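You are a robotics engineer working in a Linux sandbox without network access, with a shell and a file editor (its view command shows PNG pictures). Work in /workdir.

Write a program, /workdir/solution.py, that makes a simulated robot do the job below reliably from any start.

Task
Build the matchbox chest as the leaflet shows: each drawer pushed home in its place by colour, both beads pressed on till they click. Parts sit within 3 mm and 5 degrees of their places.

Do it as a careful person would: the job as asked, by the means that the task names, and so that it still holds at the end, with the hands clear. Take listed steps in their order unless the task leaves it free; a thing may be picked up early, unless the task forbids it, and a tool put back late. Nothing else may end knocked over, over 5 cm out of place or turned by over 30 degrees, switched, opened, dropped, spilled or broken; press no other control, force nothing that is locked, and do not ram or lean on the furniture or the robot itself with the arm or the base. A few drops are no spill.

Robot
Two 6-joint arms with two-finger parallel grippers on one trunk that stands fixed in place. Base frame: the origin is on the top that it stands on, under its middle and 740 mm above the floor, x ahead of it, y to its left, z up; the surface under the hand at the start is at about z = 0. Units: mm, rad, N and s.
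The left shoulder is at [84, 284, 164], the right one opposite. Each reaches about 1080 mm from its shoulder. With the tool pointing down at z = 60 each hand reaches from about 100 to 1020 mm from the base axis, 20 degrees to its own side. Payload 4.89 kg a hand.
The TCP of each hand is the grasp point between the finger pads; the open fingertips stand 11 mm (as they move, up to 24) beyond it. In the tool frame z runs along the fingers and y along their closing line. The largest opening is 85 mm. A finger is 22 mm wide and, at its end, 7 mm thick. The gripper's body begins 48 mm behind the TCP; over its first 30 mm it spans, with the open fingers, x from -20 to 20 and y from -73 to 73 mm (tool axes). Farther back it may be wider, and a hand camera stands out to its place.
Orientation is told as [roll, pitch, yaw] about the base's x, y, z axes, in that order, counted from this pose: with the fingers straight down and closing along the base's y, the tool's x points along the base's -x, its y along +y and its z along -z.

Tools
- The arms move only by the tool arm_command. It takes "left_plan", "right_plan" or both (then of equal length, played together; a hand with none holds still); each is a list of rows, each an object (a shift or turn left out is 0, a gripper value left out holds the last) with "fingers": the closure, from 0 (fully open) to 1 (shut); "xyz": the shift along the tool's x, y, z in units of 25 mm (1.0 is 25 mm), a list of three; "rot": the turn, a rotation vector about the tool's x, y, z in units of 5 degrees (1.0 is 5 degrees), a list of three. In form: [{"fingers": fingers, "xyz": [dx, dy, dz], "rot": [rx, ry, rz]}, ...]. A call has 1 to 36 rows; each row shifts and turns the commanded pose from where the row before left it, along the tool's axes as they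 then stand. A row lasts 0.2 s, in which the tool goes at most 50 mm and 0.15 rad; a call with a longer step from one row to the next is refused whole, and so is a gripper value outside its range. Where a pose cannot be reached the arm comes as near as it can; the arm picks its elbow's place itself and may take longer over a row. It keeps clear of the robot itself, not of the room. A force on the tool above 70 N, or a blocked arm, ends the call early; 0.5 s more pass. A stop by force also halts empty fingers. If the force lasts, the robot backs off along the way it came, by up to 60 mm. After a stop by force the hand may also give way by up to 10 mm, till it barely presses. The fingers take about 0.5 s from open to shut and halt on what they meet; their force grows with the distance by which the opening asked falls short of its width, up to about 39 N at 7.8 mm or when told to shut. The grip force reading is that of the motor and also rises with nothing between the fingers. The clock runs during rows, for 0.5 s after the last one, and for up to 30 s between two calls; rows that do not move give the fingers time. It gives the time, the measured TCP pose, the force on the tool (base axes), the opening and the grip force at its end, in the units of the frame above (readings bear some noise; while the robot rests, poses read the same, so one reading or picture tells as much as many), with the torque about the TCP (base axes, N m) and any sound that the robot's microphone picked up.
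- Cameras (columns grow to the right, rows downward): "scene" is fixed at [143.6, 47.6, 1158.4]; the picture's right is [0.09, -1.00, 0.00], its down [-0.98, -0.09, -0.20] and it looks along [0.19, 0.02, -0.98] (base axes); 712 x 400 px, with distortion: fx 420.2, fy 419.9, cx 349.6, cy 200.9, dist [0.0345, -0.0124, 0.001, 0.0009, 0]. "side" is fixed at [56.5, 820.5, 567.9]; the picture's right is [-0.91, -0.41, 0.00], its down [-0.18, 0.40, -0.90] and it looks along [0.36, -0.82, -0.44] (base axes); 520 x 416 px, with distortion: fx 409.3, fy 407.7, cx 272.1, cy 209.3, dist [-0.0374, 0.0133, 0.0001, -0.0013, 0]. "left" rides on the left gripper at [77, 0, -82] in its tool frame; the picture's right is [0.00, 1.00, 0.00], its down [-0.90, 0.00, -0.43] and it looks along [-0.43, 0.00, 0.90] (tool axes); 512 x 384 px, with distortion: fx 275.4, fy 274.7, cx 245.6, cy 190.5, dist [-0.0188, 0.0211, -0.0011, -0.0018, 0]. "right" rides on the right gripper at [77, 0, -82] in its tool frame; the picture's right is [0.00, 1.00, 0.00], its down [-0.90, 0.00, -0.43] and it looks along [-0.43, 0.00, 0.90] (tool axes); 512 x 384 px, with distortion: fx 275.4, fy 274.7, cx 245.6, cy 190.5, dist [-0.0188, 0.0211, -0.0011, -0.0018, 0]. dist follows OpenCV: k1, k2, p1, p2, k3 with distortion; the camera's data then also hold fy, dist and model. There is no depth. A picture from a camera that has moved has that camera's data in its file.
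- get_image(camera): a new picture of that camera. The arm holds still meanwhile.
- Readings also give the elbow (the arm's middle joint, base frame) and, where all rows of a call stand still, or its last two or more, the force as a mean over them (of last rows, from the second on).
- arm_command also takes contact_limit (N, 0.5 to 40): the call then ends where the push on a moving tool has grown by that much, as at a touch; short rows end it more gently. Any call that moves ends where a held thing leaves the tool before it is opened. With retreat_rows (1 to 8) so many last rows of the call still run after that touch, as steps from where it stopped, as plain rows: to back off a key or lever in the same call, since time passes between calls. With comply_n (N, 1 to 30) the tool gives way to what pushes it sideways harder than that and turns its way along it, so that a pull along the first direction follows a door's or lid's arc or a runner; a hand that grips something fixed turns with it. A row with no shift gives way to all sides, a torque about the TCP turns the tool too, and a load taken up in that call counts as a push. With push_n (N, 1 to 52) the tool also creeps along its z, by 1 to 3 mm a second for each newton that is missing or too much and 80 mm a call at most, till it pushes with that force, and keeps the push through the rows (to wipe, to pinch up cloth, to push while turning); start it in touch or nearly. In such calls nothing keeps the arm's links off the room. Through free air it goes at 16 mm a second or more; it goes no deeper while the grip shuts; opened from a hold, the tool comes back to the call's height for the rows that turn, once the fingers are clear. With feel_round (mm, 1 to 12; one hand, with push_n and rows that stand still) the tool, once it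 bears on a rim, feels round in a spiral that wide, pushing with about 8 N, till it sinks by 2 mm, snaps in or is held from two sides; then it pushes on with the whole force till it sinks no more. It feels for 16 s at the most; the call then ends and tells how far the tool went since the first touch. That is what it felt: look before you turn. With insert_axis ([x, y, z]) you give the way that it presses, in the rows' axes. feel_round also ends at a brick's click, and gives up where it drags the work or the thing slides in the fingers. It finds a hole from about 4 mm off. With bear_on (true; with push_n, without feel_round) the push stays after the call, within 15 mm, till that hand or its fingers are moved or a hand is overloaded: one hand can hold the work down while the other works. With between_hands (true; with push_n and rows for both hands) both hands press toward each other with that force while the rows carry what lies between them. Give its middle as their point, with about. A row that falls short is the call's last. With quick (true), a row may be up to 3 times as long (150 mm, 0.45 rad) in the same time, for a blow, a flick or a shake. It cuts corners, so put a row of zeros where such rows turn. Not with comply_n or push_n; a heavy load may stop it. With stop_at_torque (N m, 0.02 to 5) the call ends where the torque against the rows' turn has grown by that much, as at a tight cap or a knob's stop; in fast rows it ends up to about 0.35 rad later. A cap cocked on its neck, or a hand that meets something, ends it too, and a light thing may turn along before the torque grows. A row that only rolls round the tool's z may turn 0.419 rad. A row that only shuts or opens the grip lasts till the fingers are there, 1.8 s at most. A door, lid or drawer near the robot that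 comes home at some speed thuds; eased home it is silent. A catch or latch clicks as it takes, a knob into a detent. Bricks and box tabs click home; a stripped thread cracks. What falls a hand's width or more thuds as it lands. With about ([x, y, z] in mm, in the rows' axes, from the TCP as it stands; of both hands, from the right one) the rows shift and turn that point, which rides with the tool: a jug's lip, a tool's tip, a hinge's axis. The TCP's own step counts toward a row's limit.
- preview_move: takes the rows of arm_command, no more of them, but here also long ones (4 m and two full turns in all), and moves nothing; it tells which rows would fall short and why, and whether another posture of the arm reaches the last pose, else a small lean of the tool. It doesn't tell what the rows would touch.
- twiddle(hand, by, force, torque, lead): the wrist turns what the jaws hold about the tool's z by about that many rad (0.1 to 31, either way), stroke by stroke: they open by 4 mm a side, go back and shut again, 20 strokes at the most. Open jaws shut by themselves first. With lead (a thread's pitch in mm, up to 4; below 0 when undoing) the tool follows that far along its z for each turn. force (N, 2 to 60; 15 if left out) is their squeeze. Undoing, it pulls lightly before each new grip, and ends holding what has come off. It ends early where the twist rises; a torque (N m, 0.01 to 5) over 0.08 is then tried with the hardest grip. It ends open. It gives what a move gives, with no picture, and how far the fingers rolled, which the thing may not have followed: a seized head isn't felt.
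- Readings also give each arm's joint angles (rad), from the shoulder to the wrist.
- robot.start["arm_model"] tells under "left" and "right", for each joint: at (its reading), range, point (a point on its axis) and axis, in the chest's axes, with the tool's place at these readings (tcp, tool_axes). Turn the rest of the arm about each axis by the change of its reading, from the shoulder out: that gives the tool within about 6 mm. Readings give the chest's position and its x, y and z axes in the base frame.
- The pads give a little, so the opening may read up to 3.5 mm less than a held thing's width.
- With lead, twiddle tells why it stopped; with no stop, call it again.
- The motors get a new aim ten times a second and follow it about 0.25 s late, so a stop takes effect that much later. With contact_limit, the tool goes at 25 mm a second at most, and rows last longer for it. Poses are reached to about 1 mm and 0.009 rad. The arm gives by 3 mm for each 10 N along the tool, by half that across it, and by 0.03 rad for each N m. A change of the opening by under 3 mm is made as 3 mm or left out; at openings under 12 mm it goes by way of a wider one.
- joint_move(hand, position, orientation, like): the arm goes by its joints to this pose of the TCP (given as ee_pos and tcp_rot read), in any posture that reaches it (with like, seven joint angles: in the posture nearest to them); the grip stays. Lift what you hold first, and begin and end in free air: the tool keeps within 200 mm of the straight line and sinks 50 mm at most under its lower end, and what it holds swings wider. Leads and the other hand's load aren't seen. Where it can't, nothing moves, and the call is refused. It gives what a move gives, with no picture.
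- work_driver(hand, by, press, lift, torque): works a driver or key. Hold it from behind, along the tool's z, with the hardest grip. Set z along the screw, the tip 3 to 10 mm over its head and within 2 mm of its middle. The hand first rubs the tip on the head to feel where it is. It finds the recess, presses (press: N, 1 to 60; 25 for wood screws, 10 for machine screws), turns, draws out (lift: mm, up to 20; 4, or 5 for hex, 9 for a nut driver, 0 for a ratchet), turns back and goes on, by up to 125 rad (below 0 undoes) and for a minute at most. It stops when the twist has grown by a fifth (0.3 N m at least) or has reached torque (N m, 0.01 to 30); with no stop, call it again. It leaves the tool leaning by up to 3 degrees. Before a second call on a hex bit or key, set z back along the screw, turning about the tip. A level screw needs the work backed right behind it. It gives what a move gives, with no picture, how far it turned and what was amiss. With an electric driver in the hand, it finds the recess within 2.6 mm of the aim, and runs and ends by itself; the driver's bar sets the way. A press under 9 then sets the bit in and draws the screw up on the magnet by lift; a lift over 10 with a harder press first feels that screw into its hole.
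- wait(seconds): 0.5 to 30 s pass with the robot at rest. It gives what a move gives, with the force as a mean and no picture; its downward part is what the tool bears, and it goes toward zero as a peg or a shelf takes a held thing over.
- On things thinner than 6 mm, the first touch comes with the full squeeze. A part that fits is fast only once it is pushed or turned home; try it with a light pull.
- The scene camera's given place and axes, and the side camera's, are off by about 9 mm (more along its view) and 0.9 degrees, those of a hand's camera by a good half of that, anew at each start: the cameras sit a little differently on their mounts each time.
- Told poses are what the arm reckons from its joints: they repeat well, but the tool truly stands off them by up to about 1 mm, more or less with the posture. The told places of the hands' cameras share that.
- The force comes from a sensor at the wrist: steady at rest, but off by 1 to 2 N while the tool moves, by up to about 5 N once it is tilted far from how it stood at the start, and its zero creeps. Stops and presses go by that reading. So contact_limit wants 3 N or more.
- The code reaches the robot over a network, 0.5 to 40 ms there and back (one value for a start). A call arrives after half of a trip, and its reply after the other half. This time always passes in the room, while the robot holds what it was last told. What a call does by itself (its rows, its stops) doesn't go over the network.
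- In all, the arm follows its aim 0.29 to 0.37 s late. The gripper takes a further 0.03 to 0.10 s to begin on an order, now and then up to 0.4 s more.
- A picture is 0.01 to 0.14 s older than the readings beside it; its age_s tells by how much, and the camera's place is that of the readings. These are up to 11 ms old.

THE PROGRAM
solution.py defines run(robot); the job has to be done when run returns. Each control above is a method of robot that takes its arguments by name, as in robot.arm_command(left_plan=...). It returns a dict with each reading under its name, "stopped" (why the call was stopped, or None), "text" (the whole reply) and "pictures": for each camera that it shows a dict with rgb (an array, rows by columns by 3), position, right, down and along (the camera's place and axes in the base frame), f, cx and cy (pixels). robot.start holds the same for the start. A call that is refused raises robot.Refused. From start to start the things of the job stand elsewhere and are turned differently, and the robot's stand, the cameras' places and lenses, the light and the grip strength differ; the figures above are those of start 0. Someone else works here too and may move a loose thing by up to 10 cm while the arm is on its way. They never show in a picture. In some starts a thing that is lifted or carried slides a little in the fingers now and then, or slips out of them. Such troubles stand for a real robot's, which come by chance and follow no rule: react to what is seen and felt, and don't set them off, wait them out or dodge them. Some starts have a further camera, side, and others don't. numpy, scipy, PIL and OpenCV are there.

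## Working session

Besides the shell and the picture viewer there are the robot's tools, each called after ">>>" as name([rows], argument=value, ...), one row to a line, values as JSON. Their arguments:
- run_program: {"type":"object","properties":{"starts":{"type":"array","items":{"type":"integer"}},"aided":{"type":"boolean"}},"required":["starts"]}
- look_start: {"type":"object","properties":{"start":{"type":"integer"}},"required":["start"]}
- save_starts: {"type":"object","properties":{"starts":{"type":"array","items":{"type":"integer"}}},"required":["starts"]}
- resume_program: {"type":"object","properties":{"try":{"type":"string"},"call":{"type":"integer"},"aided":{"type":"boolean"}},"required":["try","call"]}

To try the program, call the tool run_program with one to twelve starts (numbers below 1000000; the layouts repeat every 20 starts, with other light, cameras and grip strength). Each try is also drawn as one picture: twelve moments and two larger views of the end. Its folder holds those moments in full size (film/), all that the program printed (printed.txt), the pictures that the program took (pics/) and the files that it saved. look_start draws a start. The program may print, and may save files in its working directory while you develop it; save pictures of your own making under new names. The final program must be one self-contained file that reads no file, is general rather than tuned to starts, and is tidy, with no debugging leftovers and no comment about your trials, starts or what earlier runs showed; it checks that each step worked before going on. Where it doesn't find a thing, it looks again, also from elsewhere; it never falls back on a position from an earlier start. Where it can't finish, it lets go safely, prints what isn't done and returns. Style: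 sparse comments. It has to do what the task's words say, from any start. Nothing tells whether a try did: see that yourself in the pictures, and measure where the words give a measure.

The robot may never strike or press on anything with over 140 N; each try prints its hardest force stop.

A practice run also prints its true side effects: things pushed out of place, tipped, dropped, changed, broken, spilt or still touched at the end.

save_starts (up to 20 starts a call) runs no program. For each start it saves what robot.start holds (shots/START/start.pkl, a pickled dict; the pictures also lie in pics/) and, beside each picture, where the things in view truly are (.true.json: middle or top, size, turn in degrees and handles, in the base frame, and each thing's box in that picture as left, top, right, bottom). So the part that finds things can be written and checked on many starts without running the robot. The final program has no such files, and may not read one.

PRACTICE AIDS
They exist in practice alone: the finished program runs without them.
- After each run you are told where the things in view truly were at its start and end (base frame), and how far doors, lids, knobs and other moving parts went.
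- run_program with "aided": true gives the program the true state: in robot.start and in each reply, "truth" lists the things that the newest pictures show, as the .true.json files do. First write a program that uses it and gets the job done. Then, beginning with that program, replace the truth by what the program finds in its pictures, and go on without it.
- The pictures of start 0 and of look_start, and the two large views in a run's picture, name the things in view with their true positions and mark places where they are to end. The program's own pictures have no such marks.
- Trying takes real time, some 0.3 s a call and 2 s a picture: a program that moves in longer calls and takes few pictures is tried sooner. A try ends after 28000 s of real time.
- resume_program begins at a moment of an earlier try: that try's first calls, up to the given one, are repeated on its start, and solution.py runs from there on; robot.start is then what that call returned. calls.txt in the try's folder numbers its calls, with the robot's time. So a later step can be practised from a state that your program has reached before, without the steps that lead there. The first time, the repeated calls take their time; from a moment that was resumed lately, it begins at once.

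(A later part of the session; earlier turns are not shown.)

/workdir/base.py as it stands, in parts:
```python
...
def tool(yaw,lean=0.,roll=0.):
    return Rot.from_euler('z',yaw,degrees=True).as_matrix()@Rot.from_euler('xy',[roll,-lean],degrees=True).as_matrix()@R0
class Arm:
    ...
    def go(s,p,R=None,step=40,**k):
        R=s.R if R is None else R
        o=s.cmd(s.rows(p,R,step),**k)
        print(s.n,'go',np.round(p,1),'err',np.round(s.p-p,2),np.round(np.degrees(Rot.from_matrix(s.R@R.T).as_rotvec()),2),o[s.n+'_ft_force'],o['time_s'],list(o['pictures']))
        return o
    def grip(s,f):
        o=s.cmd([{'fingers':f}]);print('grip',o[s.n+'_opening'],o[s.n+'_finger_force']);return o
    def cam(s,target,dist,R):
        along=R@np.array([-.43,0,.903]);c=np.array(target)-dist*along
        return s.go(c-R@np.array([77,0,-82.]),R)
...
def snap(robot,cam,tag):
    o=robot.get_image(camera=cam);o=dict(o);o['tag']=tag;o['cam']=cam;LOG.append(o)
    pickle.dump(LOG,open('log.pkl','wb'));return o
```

```bash
cd /workdir; ls runs/002_start0 runs/002_start0/pics | head -80; head -c 5500 runs/002_start0/printed.txt | tail -c 2600; cat runs/002_start0/calls.txt | head -8 | cut -c1-300
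```

```text
runs/002_start0:
calls.txt
film
film.png
log.pkl
pics
printed.txt
solution.py

runs/002_start0/pics:
000_left.json
000_left.png
000_right.json
000_right.png
000_scene.json
000_scene.png
000_side.json
000_side.png
002_right.json
002_right.png
004_right.json
004_right.png
006_right.json
006_right.png
009_right.json
009_right.png
012_right.json
012_right.png
015_right.json
015_right.png
018_right.json
018_right.png
021_right.json
021_right.png
024_right.json
024_right.png
027_right.json
027_right.png
030_left.json
030_left.png
033_left.json
033_left.png
035_left.json
035_left.png
037_left.json
037_left.png
040_left.json
040_left.png
042_left.json
042_left.png
6, -0.117, 0.0, 1.724, 1.609, 1.573, 0.386]
right_elbow: [11.0, -432.2, 586.0]
right joints allow a turn about the tool's z of: [2.618, -3.316]
chest position: [-0.1, 0.1, 164.1]
chest axes: [[1.0, 0.0, 0.0], [0.0, 1.0, 0.0], [0.0, 0.0, 1.0]]
dict_keys(['stopped', 'text', 'time_s', 'left_ee_pos', 'left_tcp_rot', 'left_ft_force', 'left_ft_torque', 'left_opening', 'left_finger_force', 'left_joint angles', 'left_elbow', 'right_ee_pos', 'right_tcp_rot', 'right_ft_force', 'right_ft_torque', 'right_opening', 'right_finger_force', 'right_joint angles', 'right_elbow', "right joints allow a turn about the tool's z of", 'chest position', 'chest axes', 'truth', 'pictures'])
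taken
right go [ 523.7 -137.   272.7] err [-0.56 -0.1  -0.41] [0.22 0.52 0.08] [-0.6, -0.8, -0.1] 3.1 []
right go [ 573.2 -190.    99.9] err [1.46 0.1  0.44] [-0.11 -0.36  0.08] [0.0, -0.8, -0.1] 4.8 []
right go [573.2 -70.   99.9] err [ 0.66  0.4  -0.06] [-0.11  0.22 -0.03] [-0.3, -1.1, 0.1] 6.1 []
right go [ 400 -130  300] err [-0.9 -0.1 -0.6] [ 0.17 -0.4   0.  ] [-0.2, -0.1, 0.1] 8.2 []
right go [ 380.  -120.   158.6] err [-0.8  0.1 -0.4] [-0.11  0.11 -0.11] [-0.5, -0.1, 0.6] 9.7 []
right go [ 327.8 -120.   135.6] err [-0.13  0.2   0.51] [ 0.09 -0.11  0.02] [0.2, -1.5, 0.2] 11.6 []
right go [ 300 -200  200] err [ 0.5 -0.3 -0.3] [ 0.17 -0.   -0.11] [-0.4, 0.6, -0.2] 13.6 []
right go [ 326.5 -362.    75.5] err [ 0.   -0.3   0.85] [ 0.11  0.17 -0.  ] [-0.7, 0.5, -0.2] 15.4 []
right go [ 289.9 -362.    80.2] err [24.84 -0.7  -3.11] [-0.11 19.97 -0.04] [0.2, -0.3, -0.5] 16.8 []
right go [ 300 -200  200] err [-1.3  0.7  0. ] [-0.29 -0.11 -0.  ] [-0.6, -0.4, -0.2] 18.9 []
right go [214.  -88.   47.9] err [ 0.15 -0.1   0.2 ] [0. 0. 0.] [-0.4, -0.3, -0.3] 20.8 []
right go [273.  -15.   59.9] err [-0.65  0.3   0.3 ] [-0.    0.11  0.11] [-0.4, -0.3, -0.1] 22.1 []
right go [ 300 -300  250] err [-0.1  0.1 -1. ] [ 0.29 -0.11  0.11] [-0.3, -0.1, 0.0] 24.6 []
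left go [400 200 250] err [-0.4 -0.1  0.4] [ 0.11 -0.17  0.  ] [0.3, -0.3, 0.3] 26.9 []
left go [379.9  75.   97.5] err [-0.1   0.    0.69] [ 0.11  0.17 -0.  ] [0.2, -0.4, 0.4] 28.7 []
left go [333.9  75.  105.2] err [-0.29 -0.2  -1.09] [-0.1  -0.21 -0.05] [0.4, 0.3, -0.5] 30.2 []
left go [465.9 228.   91.5] err [ 0.    0.3  -0.31] [-0.4   0.29  0.  ] [0.2, -0.4, 0.3] 32.1 []
left go [292.2 225.   95.5] err [ 0.    0.   -0.78] [ 0.11 -0.29  0.  ] [0.1, -0.4, 0.5] 33.9 []
left go [263.2 225.  101.5] err [-0.31 -0.2   1.07] [-0.05  0.23  0.1 ] [1.0, -0.1, -0.2] 35.2 []
left go [400 200 250] err [ 0.2 -1.4 -1.2] [ 0.52  0.11 -0.  ] [0.2, 0.1, 0.3] 37.1 []
1 1.7 s arm_command
2 1.8 s get_image
3 3.1 s arm_command
4 3.1 s get_image
5 4.8 s arm_command
6 4.8 s get_image
7 6.1 s arm_command
8 6.1 s get_image
```

```bash
cd /workdir; cat > mont.py <<'EOF'
import sys,pickle,cv2,numpy as np
def mont(ims,cols,out):
    H=max(i.shape[0] for i in ims);W=max(i.shape[1] for i in ims)
    ims=[cv2.copyMakeBorder(i,0,H-i.shape[0],0,W-i.shape[1],0) for i in ims]
    while len(ims)%cols: ims.append(np.zeros_like(ims[0]))
    cv2.imwrite(out,np.vstack([np.hstack(ims[i:i+cols]) for i in range(0,len(ims),cols)]))
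if __name__=='__main__':
    L=pickle.load(open(sys.argv[1]+'/log.pkl','rb'));sc=float(sys.argv[2]);cols=int(sys.argv[3])
    ims=[]
    for k in sys.argv[4:]:
        o=L[int(k)];im=o['pictures'][o['cam']]['rgb'][::-1,::-1,::-1]
        im=cv2.resize(np.ascontiguousarray(im),None,fx=sc,fy=sc,interpolation=cv2.INTER_CUBIC)
        cv2.putText(im,f"{k} {o['tag']}",(4,im.shape[0]-6),0,.5,(0,255,255),1);ims.append(im)
    mont(ims,cols,'v/m.png')
EOF
python3 mont.py runs/002_start0 1.5 2 0 1 2 3; cp v/m.png v/m1.png;python3 mont.py runs/002_start0 1.5 2 4 5 6 7; cp v/m.png v/m2.png;python3 mont.py runs/002_start0 1.5 2 8 9 10 11; cp v/m.png v/m3.png;python3 mont.py runs/002_start0 1.5 2 12 13 14 15; cp v/m.png v/m4.png
```

```text
(no output)
```

View /workdir/v/m1.png

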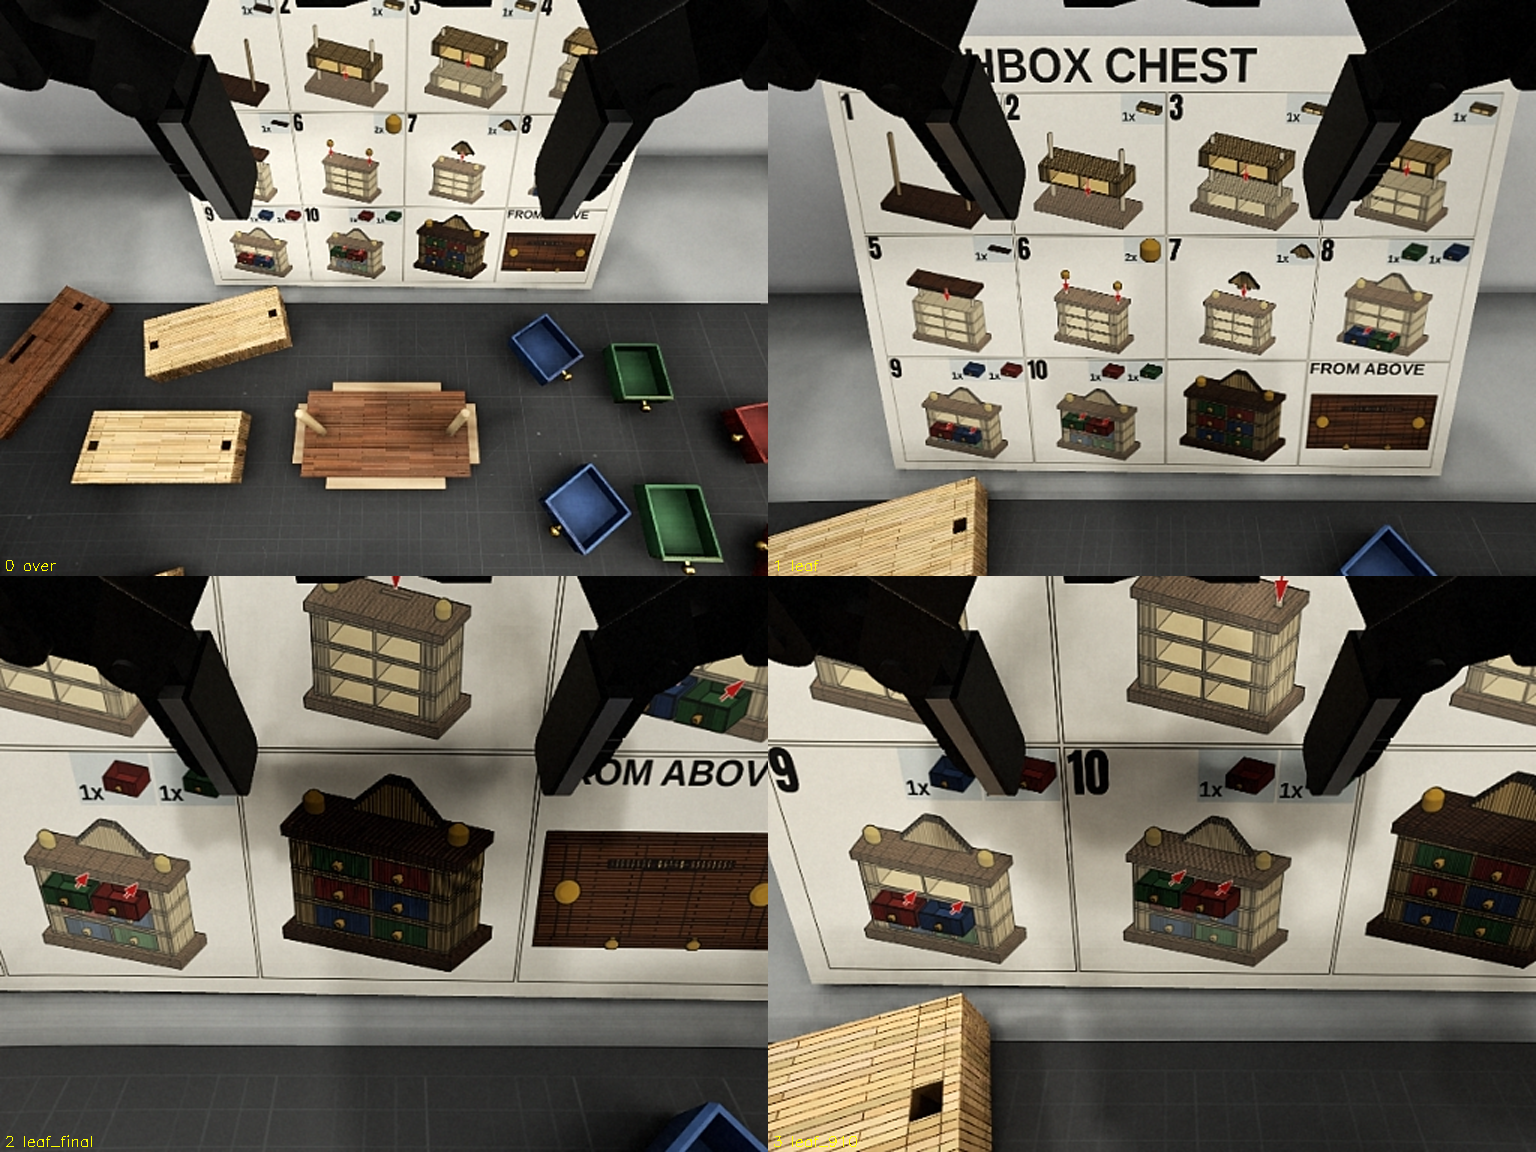

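View /workdir/v/m2.png

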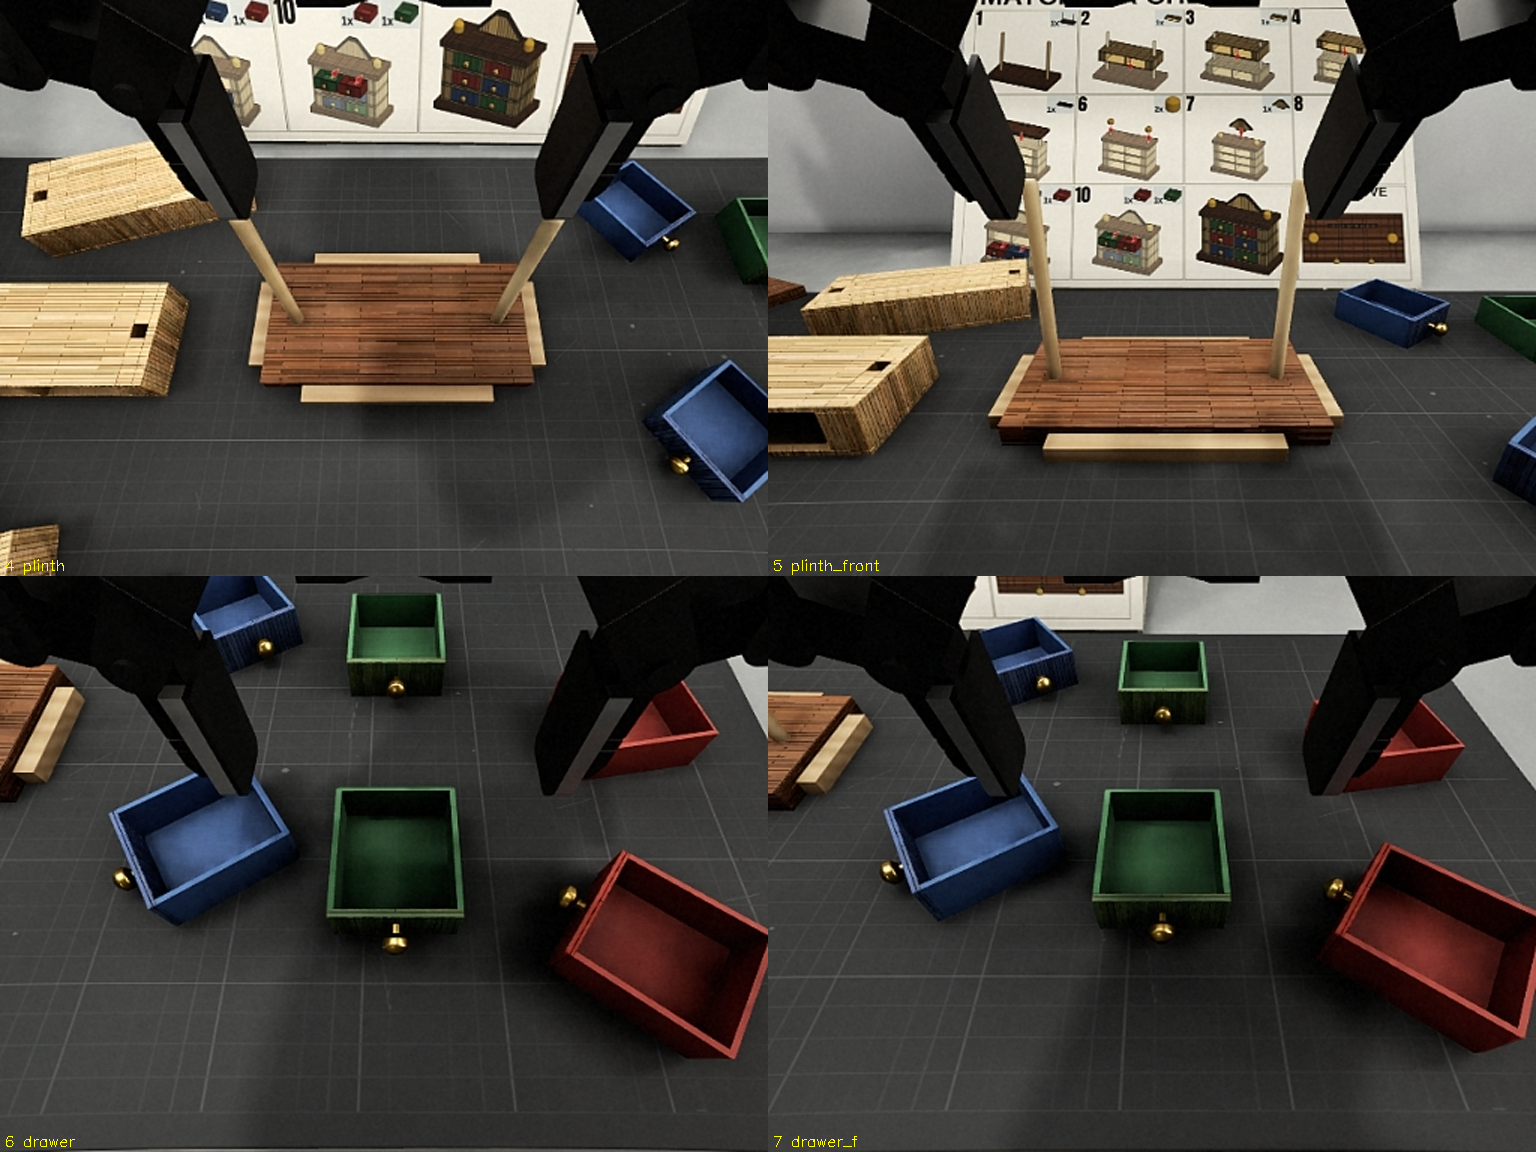

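View /workdir/v/m3.png

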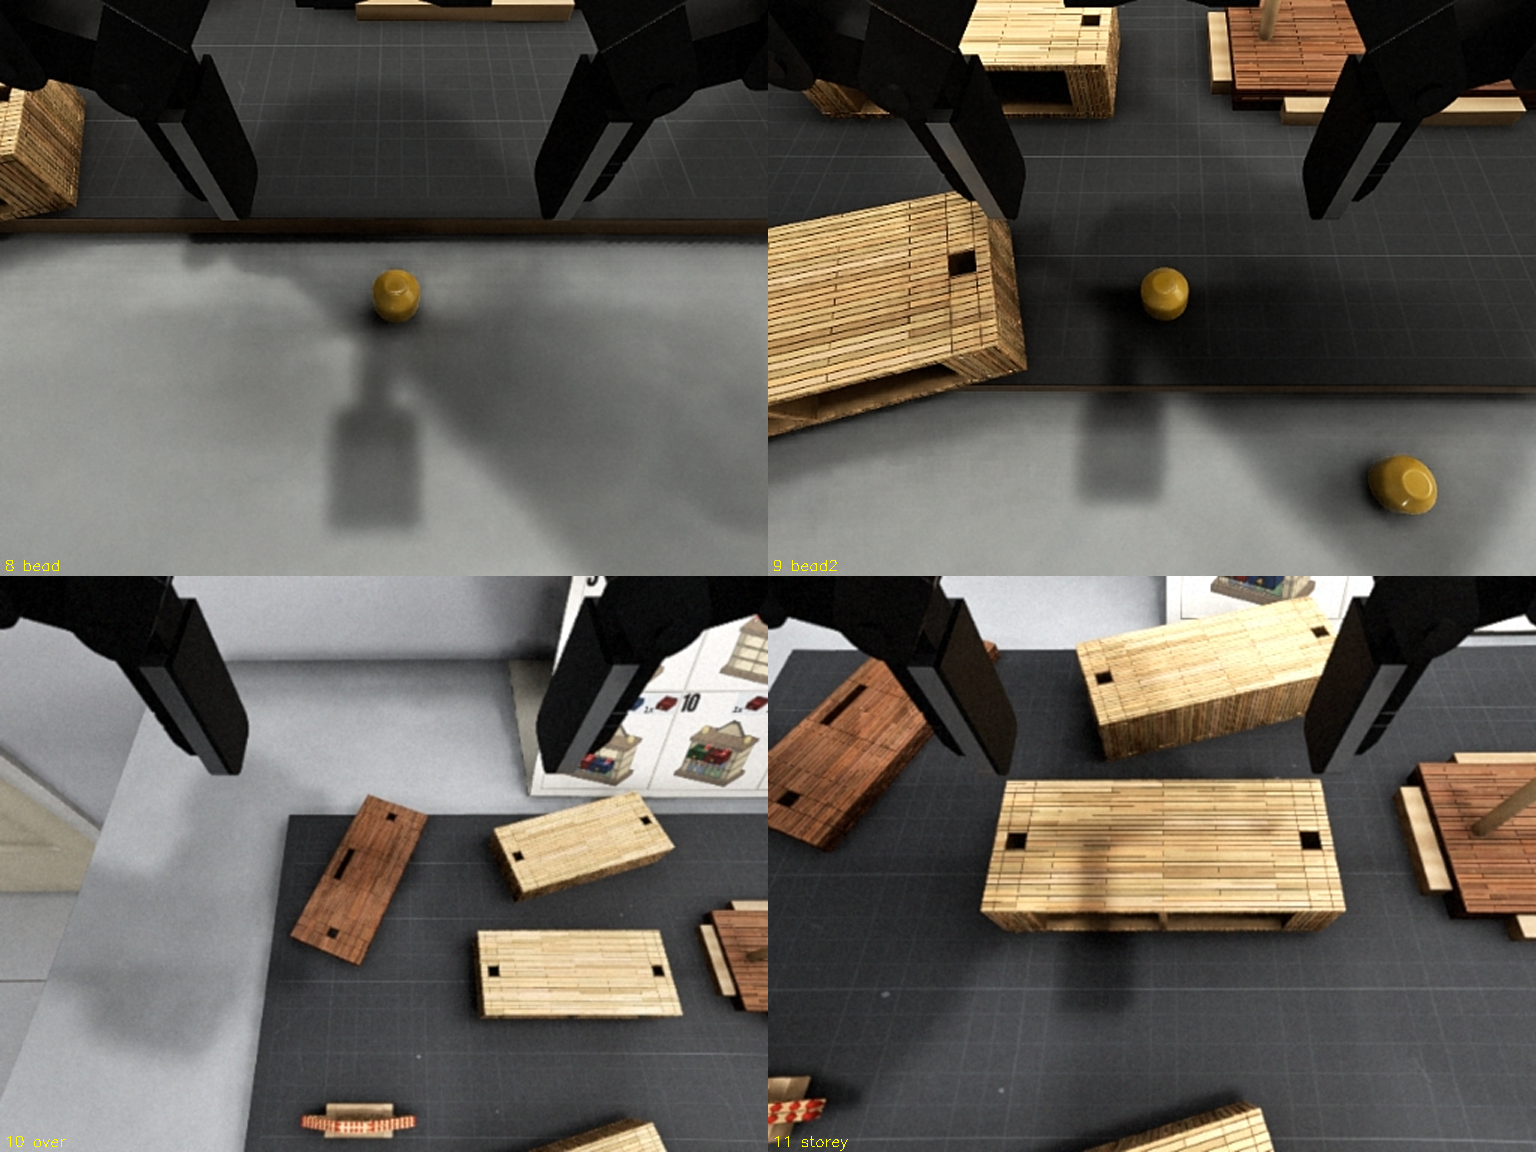

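View /workdir/v/m4.png

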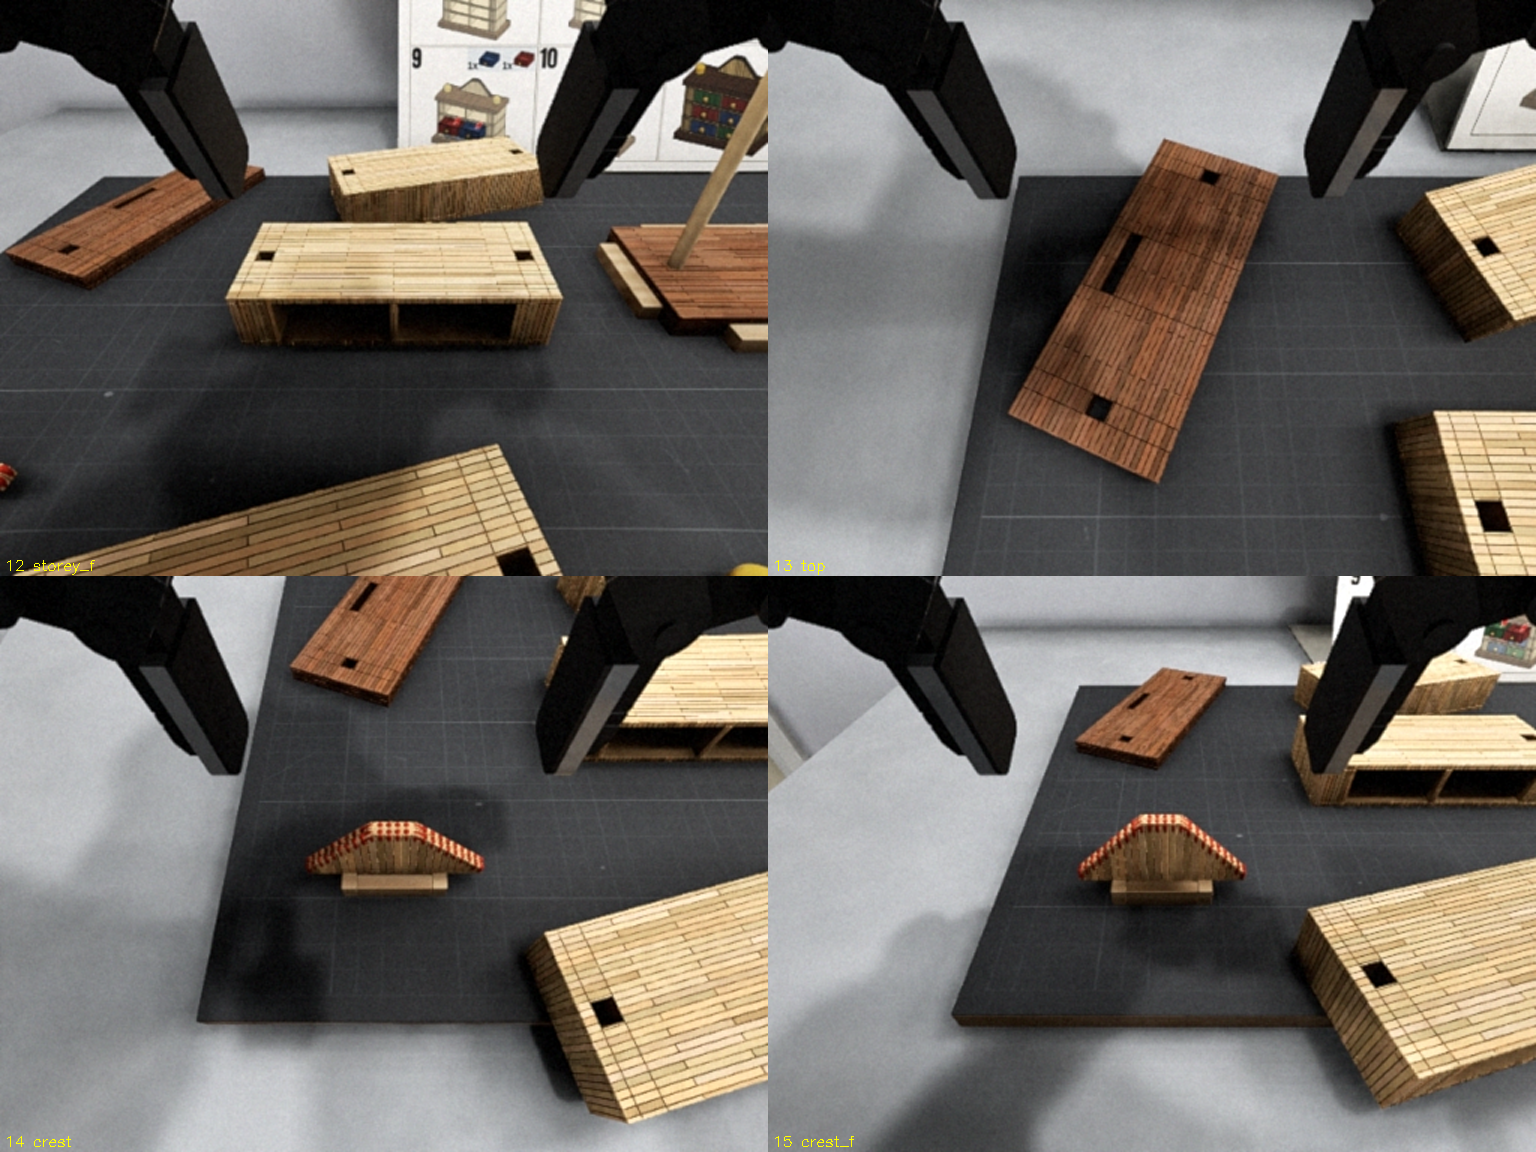

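```bash
cd /workdir; cat > geo.py <<'EOF'
import numpy as np,cv2,pickle,json
from mont import mont
def proj(c,P):
    R=np.array([c['right'],c['down'],c['along']]);X=(np.asarray(P,float)-c['position'])@R.T
    x=X[...,0]/X[...,2];y=X[...,1]/X[...,2];k1,k2,p1,p2,k3=c['dist'];r=x*x+y*y;d=1+k1*r+k2*r*r
    return np.stack([c['f']*(x*d+2*p1*x*y+p2*(r+2*x*x))+c['cx'],c['fy']*(y*d+p1*(r+2*y*y)+2*p2*x*y)+c['cy']],-1)
EOF
python3 -c "
from geo import *
ims=[]
for i in range(20):
    s=pickle.load(open(f'shots/{i}/start.pkl','rb'))
    t=[a for a in json.load(open(f'shots/{i}/pics/000_scene.true.json'))['things'] if 'leaf' in a['name']][0]
    c=s['pictures']['right']
    u,v=np.meshgrid(np.arange(220,-140,-1.),np.arange(105,-5,-1.))
    a=np.radians(t['yaw']+90);ex=np.array([np.cos(a),np.sin(a),0]);ey=np.array([-np.sin(a),np.cos(a),0])
    up=ex*np.sin(np.radians(28))+np.array([0,0,np.cos(np.radians(28))])
    P=np.array([t['centre'][0],t['centre'][1],0])-ex*96+u[...,None]*ey+v[...,None]*up
    uv=proj(c,P).astype(np.float32)
    ims.append(cv2.remap(c['rgb'][...,::-1].copy(),uv,None,cv2.INTER_CUBIC))
mont(ims,4,'v/m.png')
"
```

```text
(no output)
```

View /workdir/v/m.png

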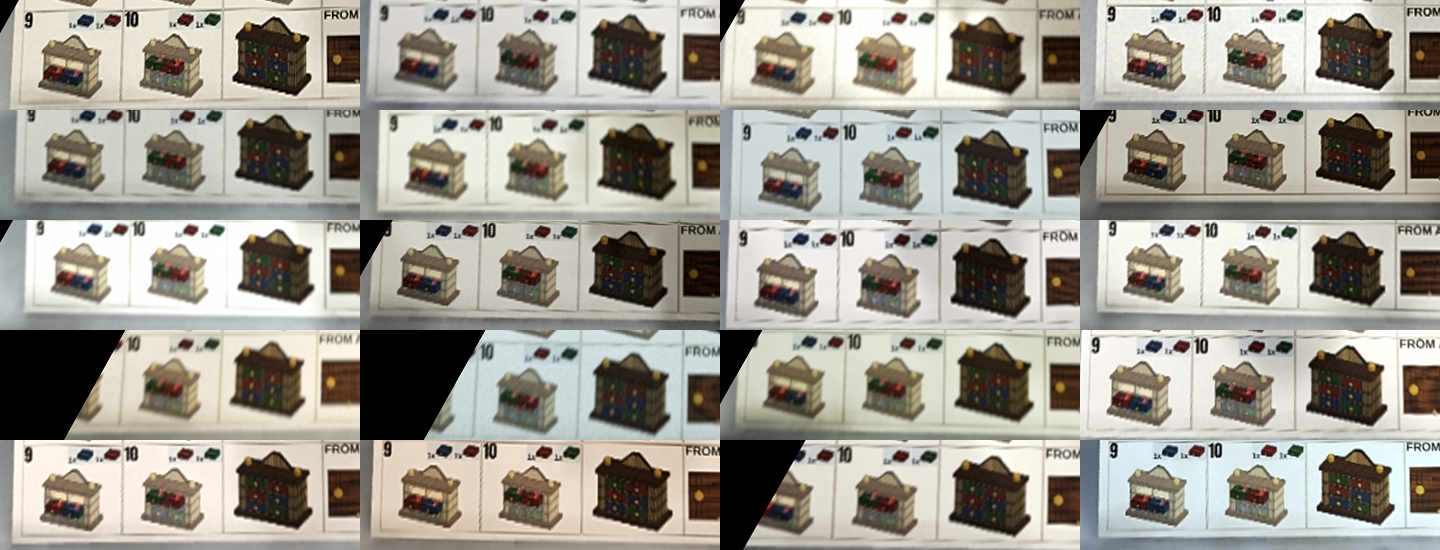

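```bash
cd /workdir; cat > explore2.py <<'EOF'
def run(robot):
    L=Arm(robot,'left');R=Arm(robot,'right')
    L.go([400,380,250],tool(0,0))
    R.go([400,-200,300],tool(0,0))
    for A,park,yaws in ((R,[350,-420,250],(0,60,120,-60,-110)),(L,[400,380,250],(0,-60,-120,60,100))):
        n=A.n
        for yaw in yaws:
            A.cam([389,-70,40],260,tool(yaw,0));snap(robot,n,'cal')
            A.cam([389,-70,40],300,tool(yaw,-20));snap(robot,n,'cal')
        A.cam([389,-70,40],240,tool(0,25));snap(robot,n,'cal')
        A.cam([389,-70,40],250,tool(0,0,20));snap(robot,n,'cal')
        A.cam([389,-70,40],250,tool(0,0,-20));snap(robot,n,'cal')
        A.go([330,-70,220],tool(0,0));snap(robot,n,'cal')
        A.go([330,-150,220],tool(0,0));snap(robot,n,'cal')
        A.go([400,-150,220],tool(0,0));snap(robot,n,'cal')
        A.go([400,-150,300],tool(0,0));snap(robot,n,'cal')
        if n=='right':
            A.go([200,-170,200],tool(70,0));snap(robot,n,'x')
            A.go([150,-170,70],tool(90,0))
        else:
            A.go([400,380,200],tool(0,0));A.go([400,380,70],tool(0,0))
        for f in (0,.25,.5,.75,1):
            A.grip(f);snap(robot,n,'fing')
        A.grip(0)
        A.go(A.p+[0,0,150]);A.go(park,tool(0,0))
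    L.go([350,150,140],tool(0,0))
    R.go([320,-130,260],tool(90,55));snap(robot,'right','hand');snap(robot,'scene','hand');snap(robot,'side','hand')
    L.go([350,150,140],tool(90,0));snap(robot,'right','hand')
    L.go([350,300,250],tool(0,0))
    R.go([300,-200,280],tool(135,45));snap(robot,'right','pole')
EOF
cat base.py explore2.py > solution.py
```

```text
(no output)
```

>>> run_program(starts=[0])

```text
start 0: the program ran to its end; ended at 117 s after 111 calls; force stops 0; side effects: none; picture: runs/003_start0/film.png
truly, at the start (base frame, mm): chest storey middle [483.0, 49.0, 26.0], turned 107.0 degrees; matchbox drawer middle [464.0, -279.0, 22.0], turned -56.0 degrees; matchbox drawer middle [439.0, -362.0, 22.0], turned -90.0 degrees; chest storey middle [376.0, 75.0, 26.0], turned -90.0 degrees; matchbox drawer middle [390.0, -463.0, 22.0], turned -170.0 degrees; matchbox drawer middle [326.0, -284.0, 22.0], turned -147.0 degrees; chest storey middle [240.0, 102.0, 26.0], turned -75.0 degrees; matchbox drawer middle [314.0, -362.0, 22.0], turned -90.0 degrees; matchbox drawer middle [286.0, -448.0, 22.0], turned 144.0 degrees; chest top middle [462.0, 228.0, 17.0], turned -23.0 degrees; crest middle [284.0, 225.0, 33.0], turned -90.0 degrees; corner bead middle [254.0, -15.0, 20.0], turned -165.0 degrees; corner bead middle [195.0, -88.0, 8.0], turned -40.0 degrees; chest kit leaflet middle [642.0, -137.0, 133.0], turned -91.0 degrees; chest plinth middle [389.0, -120.0, 68.0], turned -90.0 degrees; chest kit board middle [374.0, -120.0, 11.0], turned -90.0 degrees
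truly, at the end (base frame, mm): chest storey middle [483.0, 49.0, 26.0], turned 107.0 degrees; matchbox drawer middle [464.0, -279.0, 22.0], turned -56.0 degrees; matchbox drawer middle [439.0, -362.0, 22.0], turned -90.0 degrees; chest storey middle [376.0, 75.0, 26.0], turned -90.0 degrees; matchbox drawer middle [390.0, -463.0, 22.0], turned -170.0 degrees; matchbox drawer middle [326.0, -284.0, 22.0], turned -147.0 degrees; chest storey middle [240.0, 102.0, 26.0], turned -75.0 degrees; matchbox drawer middle [314.0, -362.0, 22.0], turned -90.0 degrees; matchbox drawer middle [286.0, -448.0, 22.0], turned 144.0 degrees; chest top middle [462.0, 228.0, 17.0], turned -23.0 degrees; crest middle [284.0, 225.0, 33.0], turned -90.0 degrees; corner bead middle [254.0, -15.0, 20.0], turned -165.0 degrees; corner bead middle [195.0, -88.0, 8.0], turned -40.0 degrees; chest plinth middle [389.0, -120.0, 68.0], turned -90.0 degrees; chest kit board middle [374.0, -120.0, 11.0], turned -90.0 degrees; chest kit leaflet middle [642.0, -137.0, 133.0], turned -91.0 degrees
.2 -70.  192.8] err [-0.8  -0.2  -0.28] [ 0.11  0.4  -0.  ] [0.3, -0.1, 0.3] 56.5 []
left go [404.7 -70.  235.3] err [0.16 0.7  0.11] [-0.27 -0.06 -0.02] [0.1, -0.4, 0.6] 57.8 []
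left go [371.6 -39.9 192.8] err [0.   0.06 0.62] [ 0.36 -0.06 -0.1 ] [0.4, -0.1, 0.4] 60.4 []
left go [396.9 -83.6 235.3] err [ 0.33 -0.27 -1.09] [-0.05 -0.03  0.01] [-0.4, -0.5, 0.4] 61.7 []
left go [406.4 -39.9 192.8] err [-0.7  -0.14  0.72] [-0.1   0.06  0.02] [-0.1, -0.5, 0.5] 64.2 []
left go [381.1 -83.6 235.3] err [ 0.47 -0.07 -0.19] [-0.1   0.06  0.08] [-0.3, 0.1, -0.5] 65.5 []
left go [ 371.6 -100.1  192.8] err [-0.2   0.34  0.22] [ 0.25 -0.14 -0.13] [0.0, -0.5, 0.4] 71.3 []
left go [396.9 -56.4 235.3] err [ 0.93 -0.23  0.11] [-0.33  0.    0.05] [0.6, -0.3, 0.8] 72.6 []
left go [ 395.  -104.3  192.8] err [-0.84  0.27 -0.18] [0.17 0.03 0.21] [0.1, -0.3, 0.3] 74.5 []
left go [386.3 -54.5 235.3] err [0.53 0.4  0.01] [-0.11 -0.02 -0.19] [1.5, -0.5, 0.2] 75.8 []
left go [308.3 -70.  151. ] err [-0.02  0.2  -0.23] [ 0.16  0.02 -0.1 ] [0.7, 0.1, -0.4] 79.6 []
left go [ 358.5 -119.2  175.1] err [ 0.3   0.37 -0.08] [0.11 0.   0.11] [-0.7, -0.6, 0.4] 81.3 []
left go [358.5 -20.8 175.1] err [-0.4  -0.17 -0.18] [-0.11 -0.    0.06] [1.3, -0.2, 0.5] 83.2 []
left go [330 -70 220] err [0.  0.1 0.2] [-0.11 -0.11  0.17] [0.2, 0.0, 0.0] 84.6 []
left go [ 330 -150  220] err [-0.3  0.2 -0.3] [-0.   -0.11 -0.29] [-0.2, 0.0, 0.4] 85.9 []
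left go [ 400 -150  220] err [ 0.3 -0.3 -0.3] [-0.17  0.52  0.06] [-0.1, 0.2, 0.2] 87.0 []
left go [ 400 -150  300] err [-0.6 -0.2 -0.1] [ 0.29 -0.23  0.12] [0.2, -0.3, -0.2] 88.4 []
left go [400 380 200] err [ 1.1 -0.1 -0.2] [-0.4  -0.23  0.11] [-0.1, -0.6, 0.8] 91.9 []
left go [400 380  70] err [-0.5  0.9  0.1] [ 0.17  0.4  -0.4 ] [-0.1, -0.4, 1.0] 93.4 []
grip 85.2 0.0
grip 64.4 0.0
grip 42.3 0.0
grip 21.2 0.1
grip 0.0 28.9
grip 85.2 0.1
left go [399.4 380.9 220.1] err [ 0.2 -1.   0.5] [-0.   -0.06 -0.  ] [0.1, 0.0, 0.3] 101.9 []
left go [400 380 250] err [ 0.3 -0.1 -0.2] [0.17 0.23 0.11] [0.0, -0.5, 0.7] 102.8 []
left go [350 150 140] err [-0.3  0.2 -0.7] [ 0.17 -0.11  0.11] [0.8, -0.1, 0.8] 104.9 []
right go [ 320 -130  260] err [ 0.5  0.8 -2.2] [-0.4  -0.17  0.06] [-1.3, -0.6, -0.8] 108.6 []
left go [350 150 140] err [0.4 0.4 0.8] [ 0.    0.11 -0.1 ] [0.1, -0.5, 0.6] 112.0 []
left go [350 300 250] err [-0.6 -0.1  0. ] [-0.   -0.29 -0.17] [0.1, -0.6, 0.5] 115.3 []
right go [ 300 -200  280] err [ 0.  -0.8  0. ] [ 0.03  0.26 -0.25] [-1.5, 2.0, -0.1] 117.5 []
```

```bash
cd /workdir; python3 -c "
import pickle
L=pickle.load(open('runs/003_start0/log.pkl','rb'))
print([(i,o['cam'][0],o['tag']) for i,o in enumerate(L) if o['tag']!='cal'])
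"; python3 mont.py runs/003_start0 1 3 45 47 48 49 17 18 20 22 42; grep -n "err" runs/003_start0/printed.txt | head -28 | cut -c1-110
```

```text
[(17, 'r', 'x'), (18, 'r', 'fing'), (19, 'r', 'fing'), (20, 'r', 'fing'), (21, 'r', 'fing'), (22, 'r', 'fing'), (40, 'l', 'fing'), (41, 'l', 'fing'), (42, 'l', 'fing'), (43, 'l', 'fing'), (44, 'l', 'fing'), (45, 'r', 'hand'), (46, 's', 'hand'), (47, 's', 'hand'), (48, 'r', 'hand'), (49, 'r', 'pole')]
1:left go [400 380 250] err [-0.1  0.1  0.5] [ 0.   -0.29  0.  ] [-0.2, 0.2, 0.9] 1.9 []
2:right go [ 400 -200  300] err [-0.1  0.3 -0.2] [ 0.   -0.23  0.  ] [0.3, 0.1, 0.0] 3.6 []
3:right go [354.2 -70.  192.8] err [-0.8   0.    0.32] [-0.11  0.23  0.  ] [-0.3, 0.2, 0.0] 5.3 []
4:right go [404.7 -70.  235.3] err [ 0.66 -0.5   0.31] [ 0.22 -0.    0.04] [-1.4, 1.5, 0.2] 6.6 []
5:right go [ 371.6 -100.1  192.8] err [-0.1   0.24 -0.08] [-0.35  0.2  -0.13] [0.0, -0.1, 0.0] 9.2 []
6:right go [396.9 -56.4 235.3] err [-0.27 -0.03 -0.29] [ 0.09 -0.43  0.22] [-0.5, 0.7, 0.5] 10.5 []
7:right go [ 406.4 -100.1  192.8] err [-0.3   0.14  0.32] [ 0.45  0.26 -0.19] [-0.5, -0.3, -0.3] 13.0 []
8:right go [381.1 -56.4 235.3] err [ 0.07  0.07 -0.59] [-0.2  -0.11 -0.02] [-0.4, -0.2, 0.3] 14.3 []
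9:right go [371.6 -39.9 192.8] err [0.1  0.26 0.22] [-0.11  0.2   0.01] [0.1, 0.2, 0.4] 20.0 []
10:right go [396.9 -83.6 235.3] err [ 0.23 -0.17  0.11] [ 0.24 -0.42 -0.05] [-0.8, 0.5, -0.8] 21.4 []
11:right go [400.9 -37.3 192.8] err [-0.5  -0.5  -0.38] [-0.28  0.41 -0.01] [-0.4, -0.5, -0.3] 23.7 []
12:right go [383.6 -84.8 235.3] err [0.18 0.49 0.11] [ 0.28 -0.39 -0.11] [0.0, -0.4, -0.5] 25.0 []
13:right go [308.3 -70.  151. ] err [-0.42 -1.4   0.67] [-0.05  0.31  0.09] [0.4, -1.0, -0.4] 28.9 []
14:right go [ 358.5 -119.2  175.1] err [-0.5   0.67 -0.08] [-0.18 -0.23  0.23] [-0.8, -0.3, -0.9] 30.7 []
15:right go [358.5 -20.8 175.1] err [ 0.1  -0.27 -0.48] [-0.11  0.17  0.  ] [-0.4, 0.9, 0.2] 32.6 []
16:right go [330 -70 220] err [-0.6  0.2  0.2] [-0.11 -0.11 -0.  ] [0.1, 0.3, 0.0] 33.9 []
17:right go [ 330 -150  220] err [-0.2 -0.2  0. ] [0.06 0.   0.  ] [-0.1, 0.5, 0.0] 35.2 []
18:right go [ 400 -150  220] err [ 0.4 -0.4  0.1] [-0.11  0.11  0.  ] [-0.6, -0.1, 0.1] 36.4 []
19:right go [ 400 -150  300] err [-0.4 -0.3 -0.6] [ 0.   -0.06  0.  ] [-0.4, 0.1, -0.2] 37.5 []
20:right go [ 200 -170  200] err [0.5 0.8 0.3] [ 0.33  0.06 -0.33] [0.3, 0.2, -0.1] 40.2 []
21:right go [ 150 -170   70] err [-0.3 -0.4  0.2] [-0.11 -0.    0.13] [-0.3, -0.4, -0.3] 41.8 []
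28:right go [ 149.8 -170.5  220.1] err [-0.2  0.7 -0.2] [ 0.   -0.06  0.  ] [0.0, -0.4, -0.8] 49.9 []
29:right go [ 350 -420  250] err [0.1 0.  1.2] [0.11 0.   0.11] [-0.4, 0.1, -0.2] 53.2 []
30:left go [354.2 -70.  192.8] err [-0.8  -0.2  -0.28] [ 0.11  0.4  -0.  ] [0.3, -0.1, 0.3] 56.5 []
31:left go [404.7 -70.  235.3] err [0.16 0.7  0.11] [-0.27 -0.06 -0.02] [0.1, -0.4, 0.6] 57.8 []
32:left go [371.6 -39.9 192.8] err [0.   0.06 0.62] [ 0.36 -0.06 -0.1 ] [0.4, -0.1, 0.4] 60.4 []
33:left go [396.9 -83.6 235.3] err [ 0.33 -0.27 -1.09] [-0.05 -0.03  0.01] [-0.4, -0.5, 0.4] 61.7 []
34:left go [406.4 -39.9 192.8] err [-0.7  -0.14  0.72] [-0.1   0.06  0.02] [-0.1, -0.5, 0.5] 64.2 []
```

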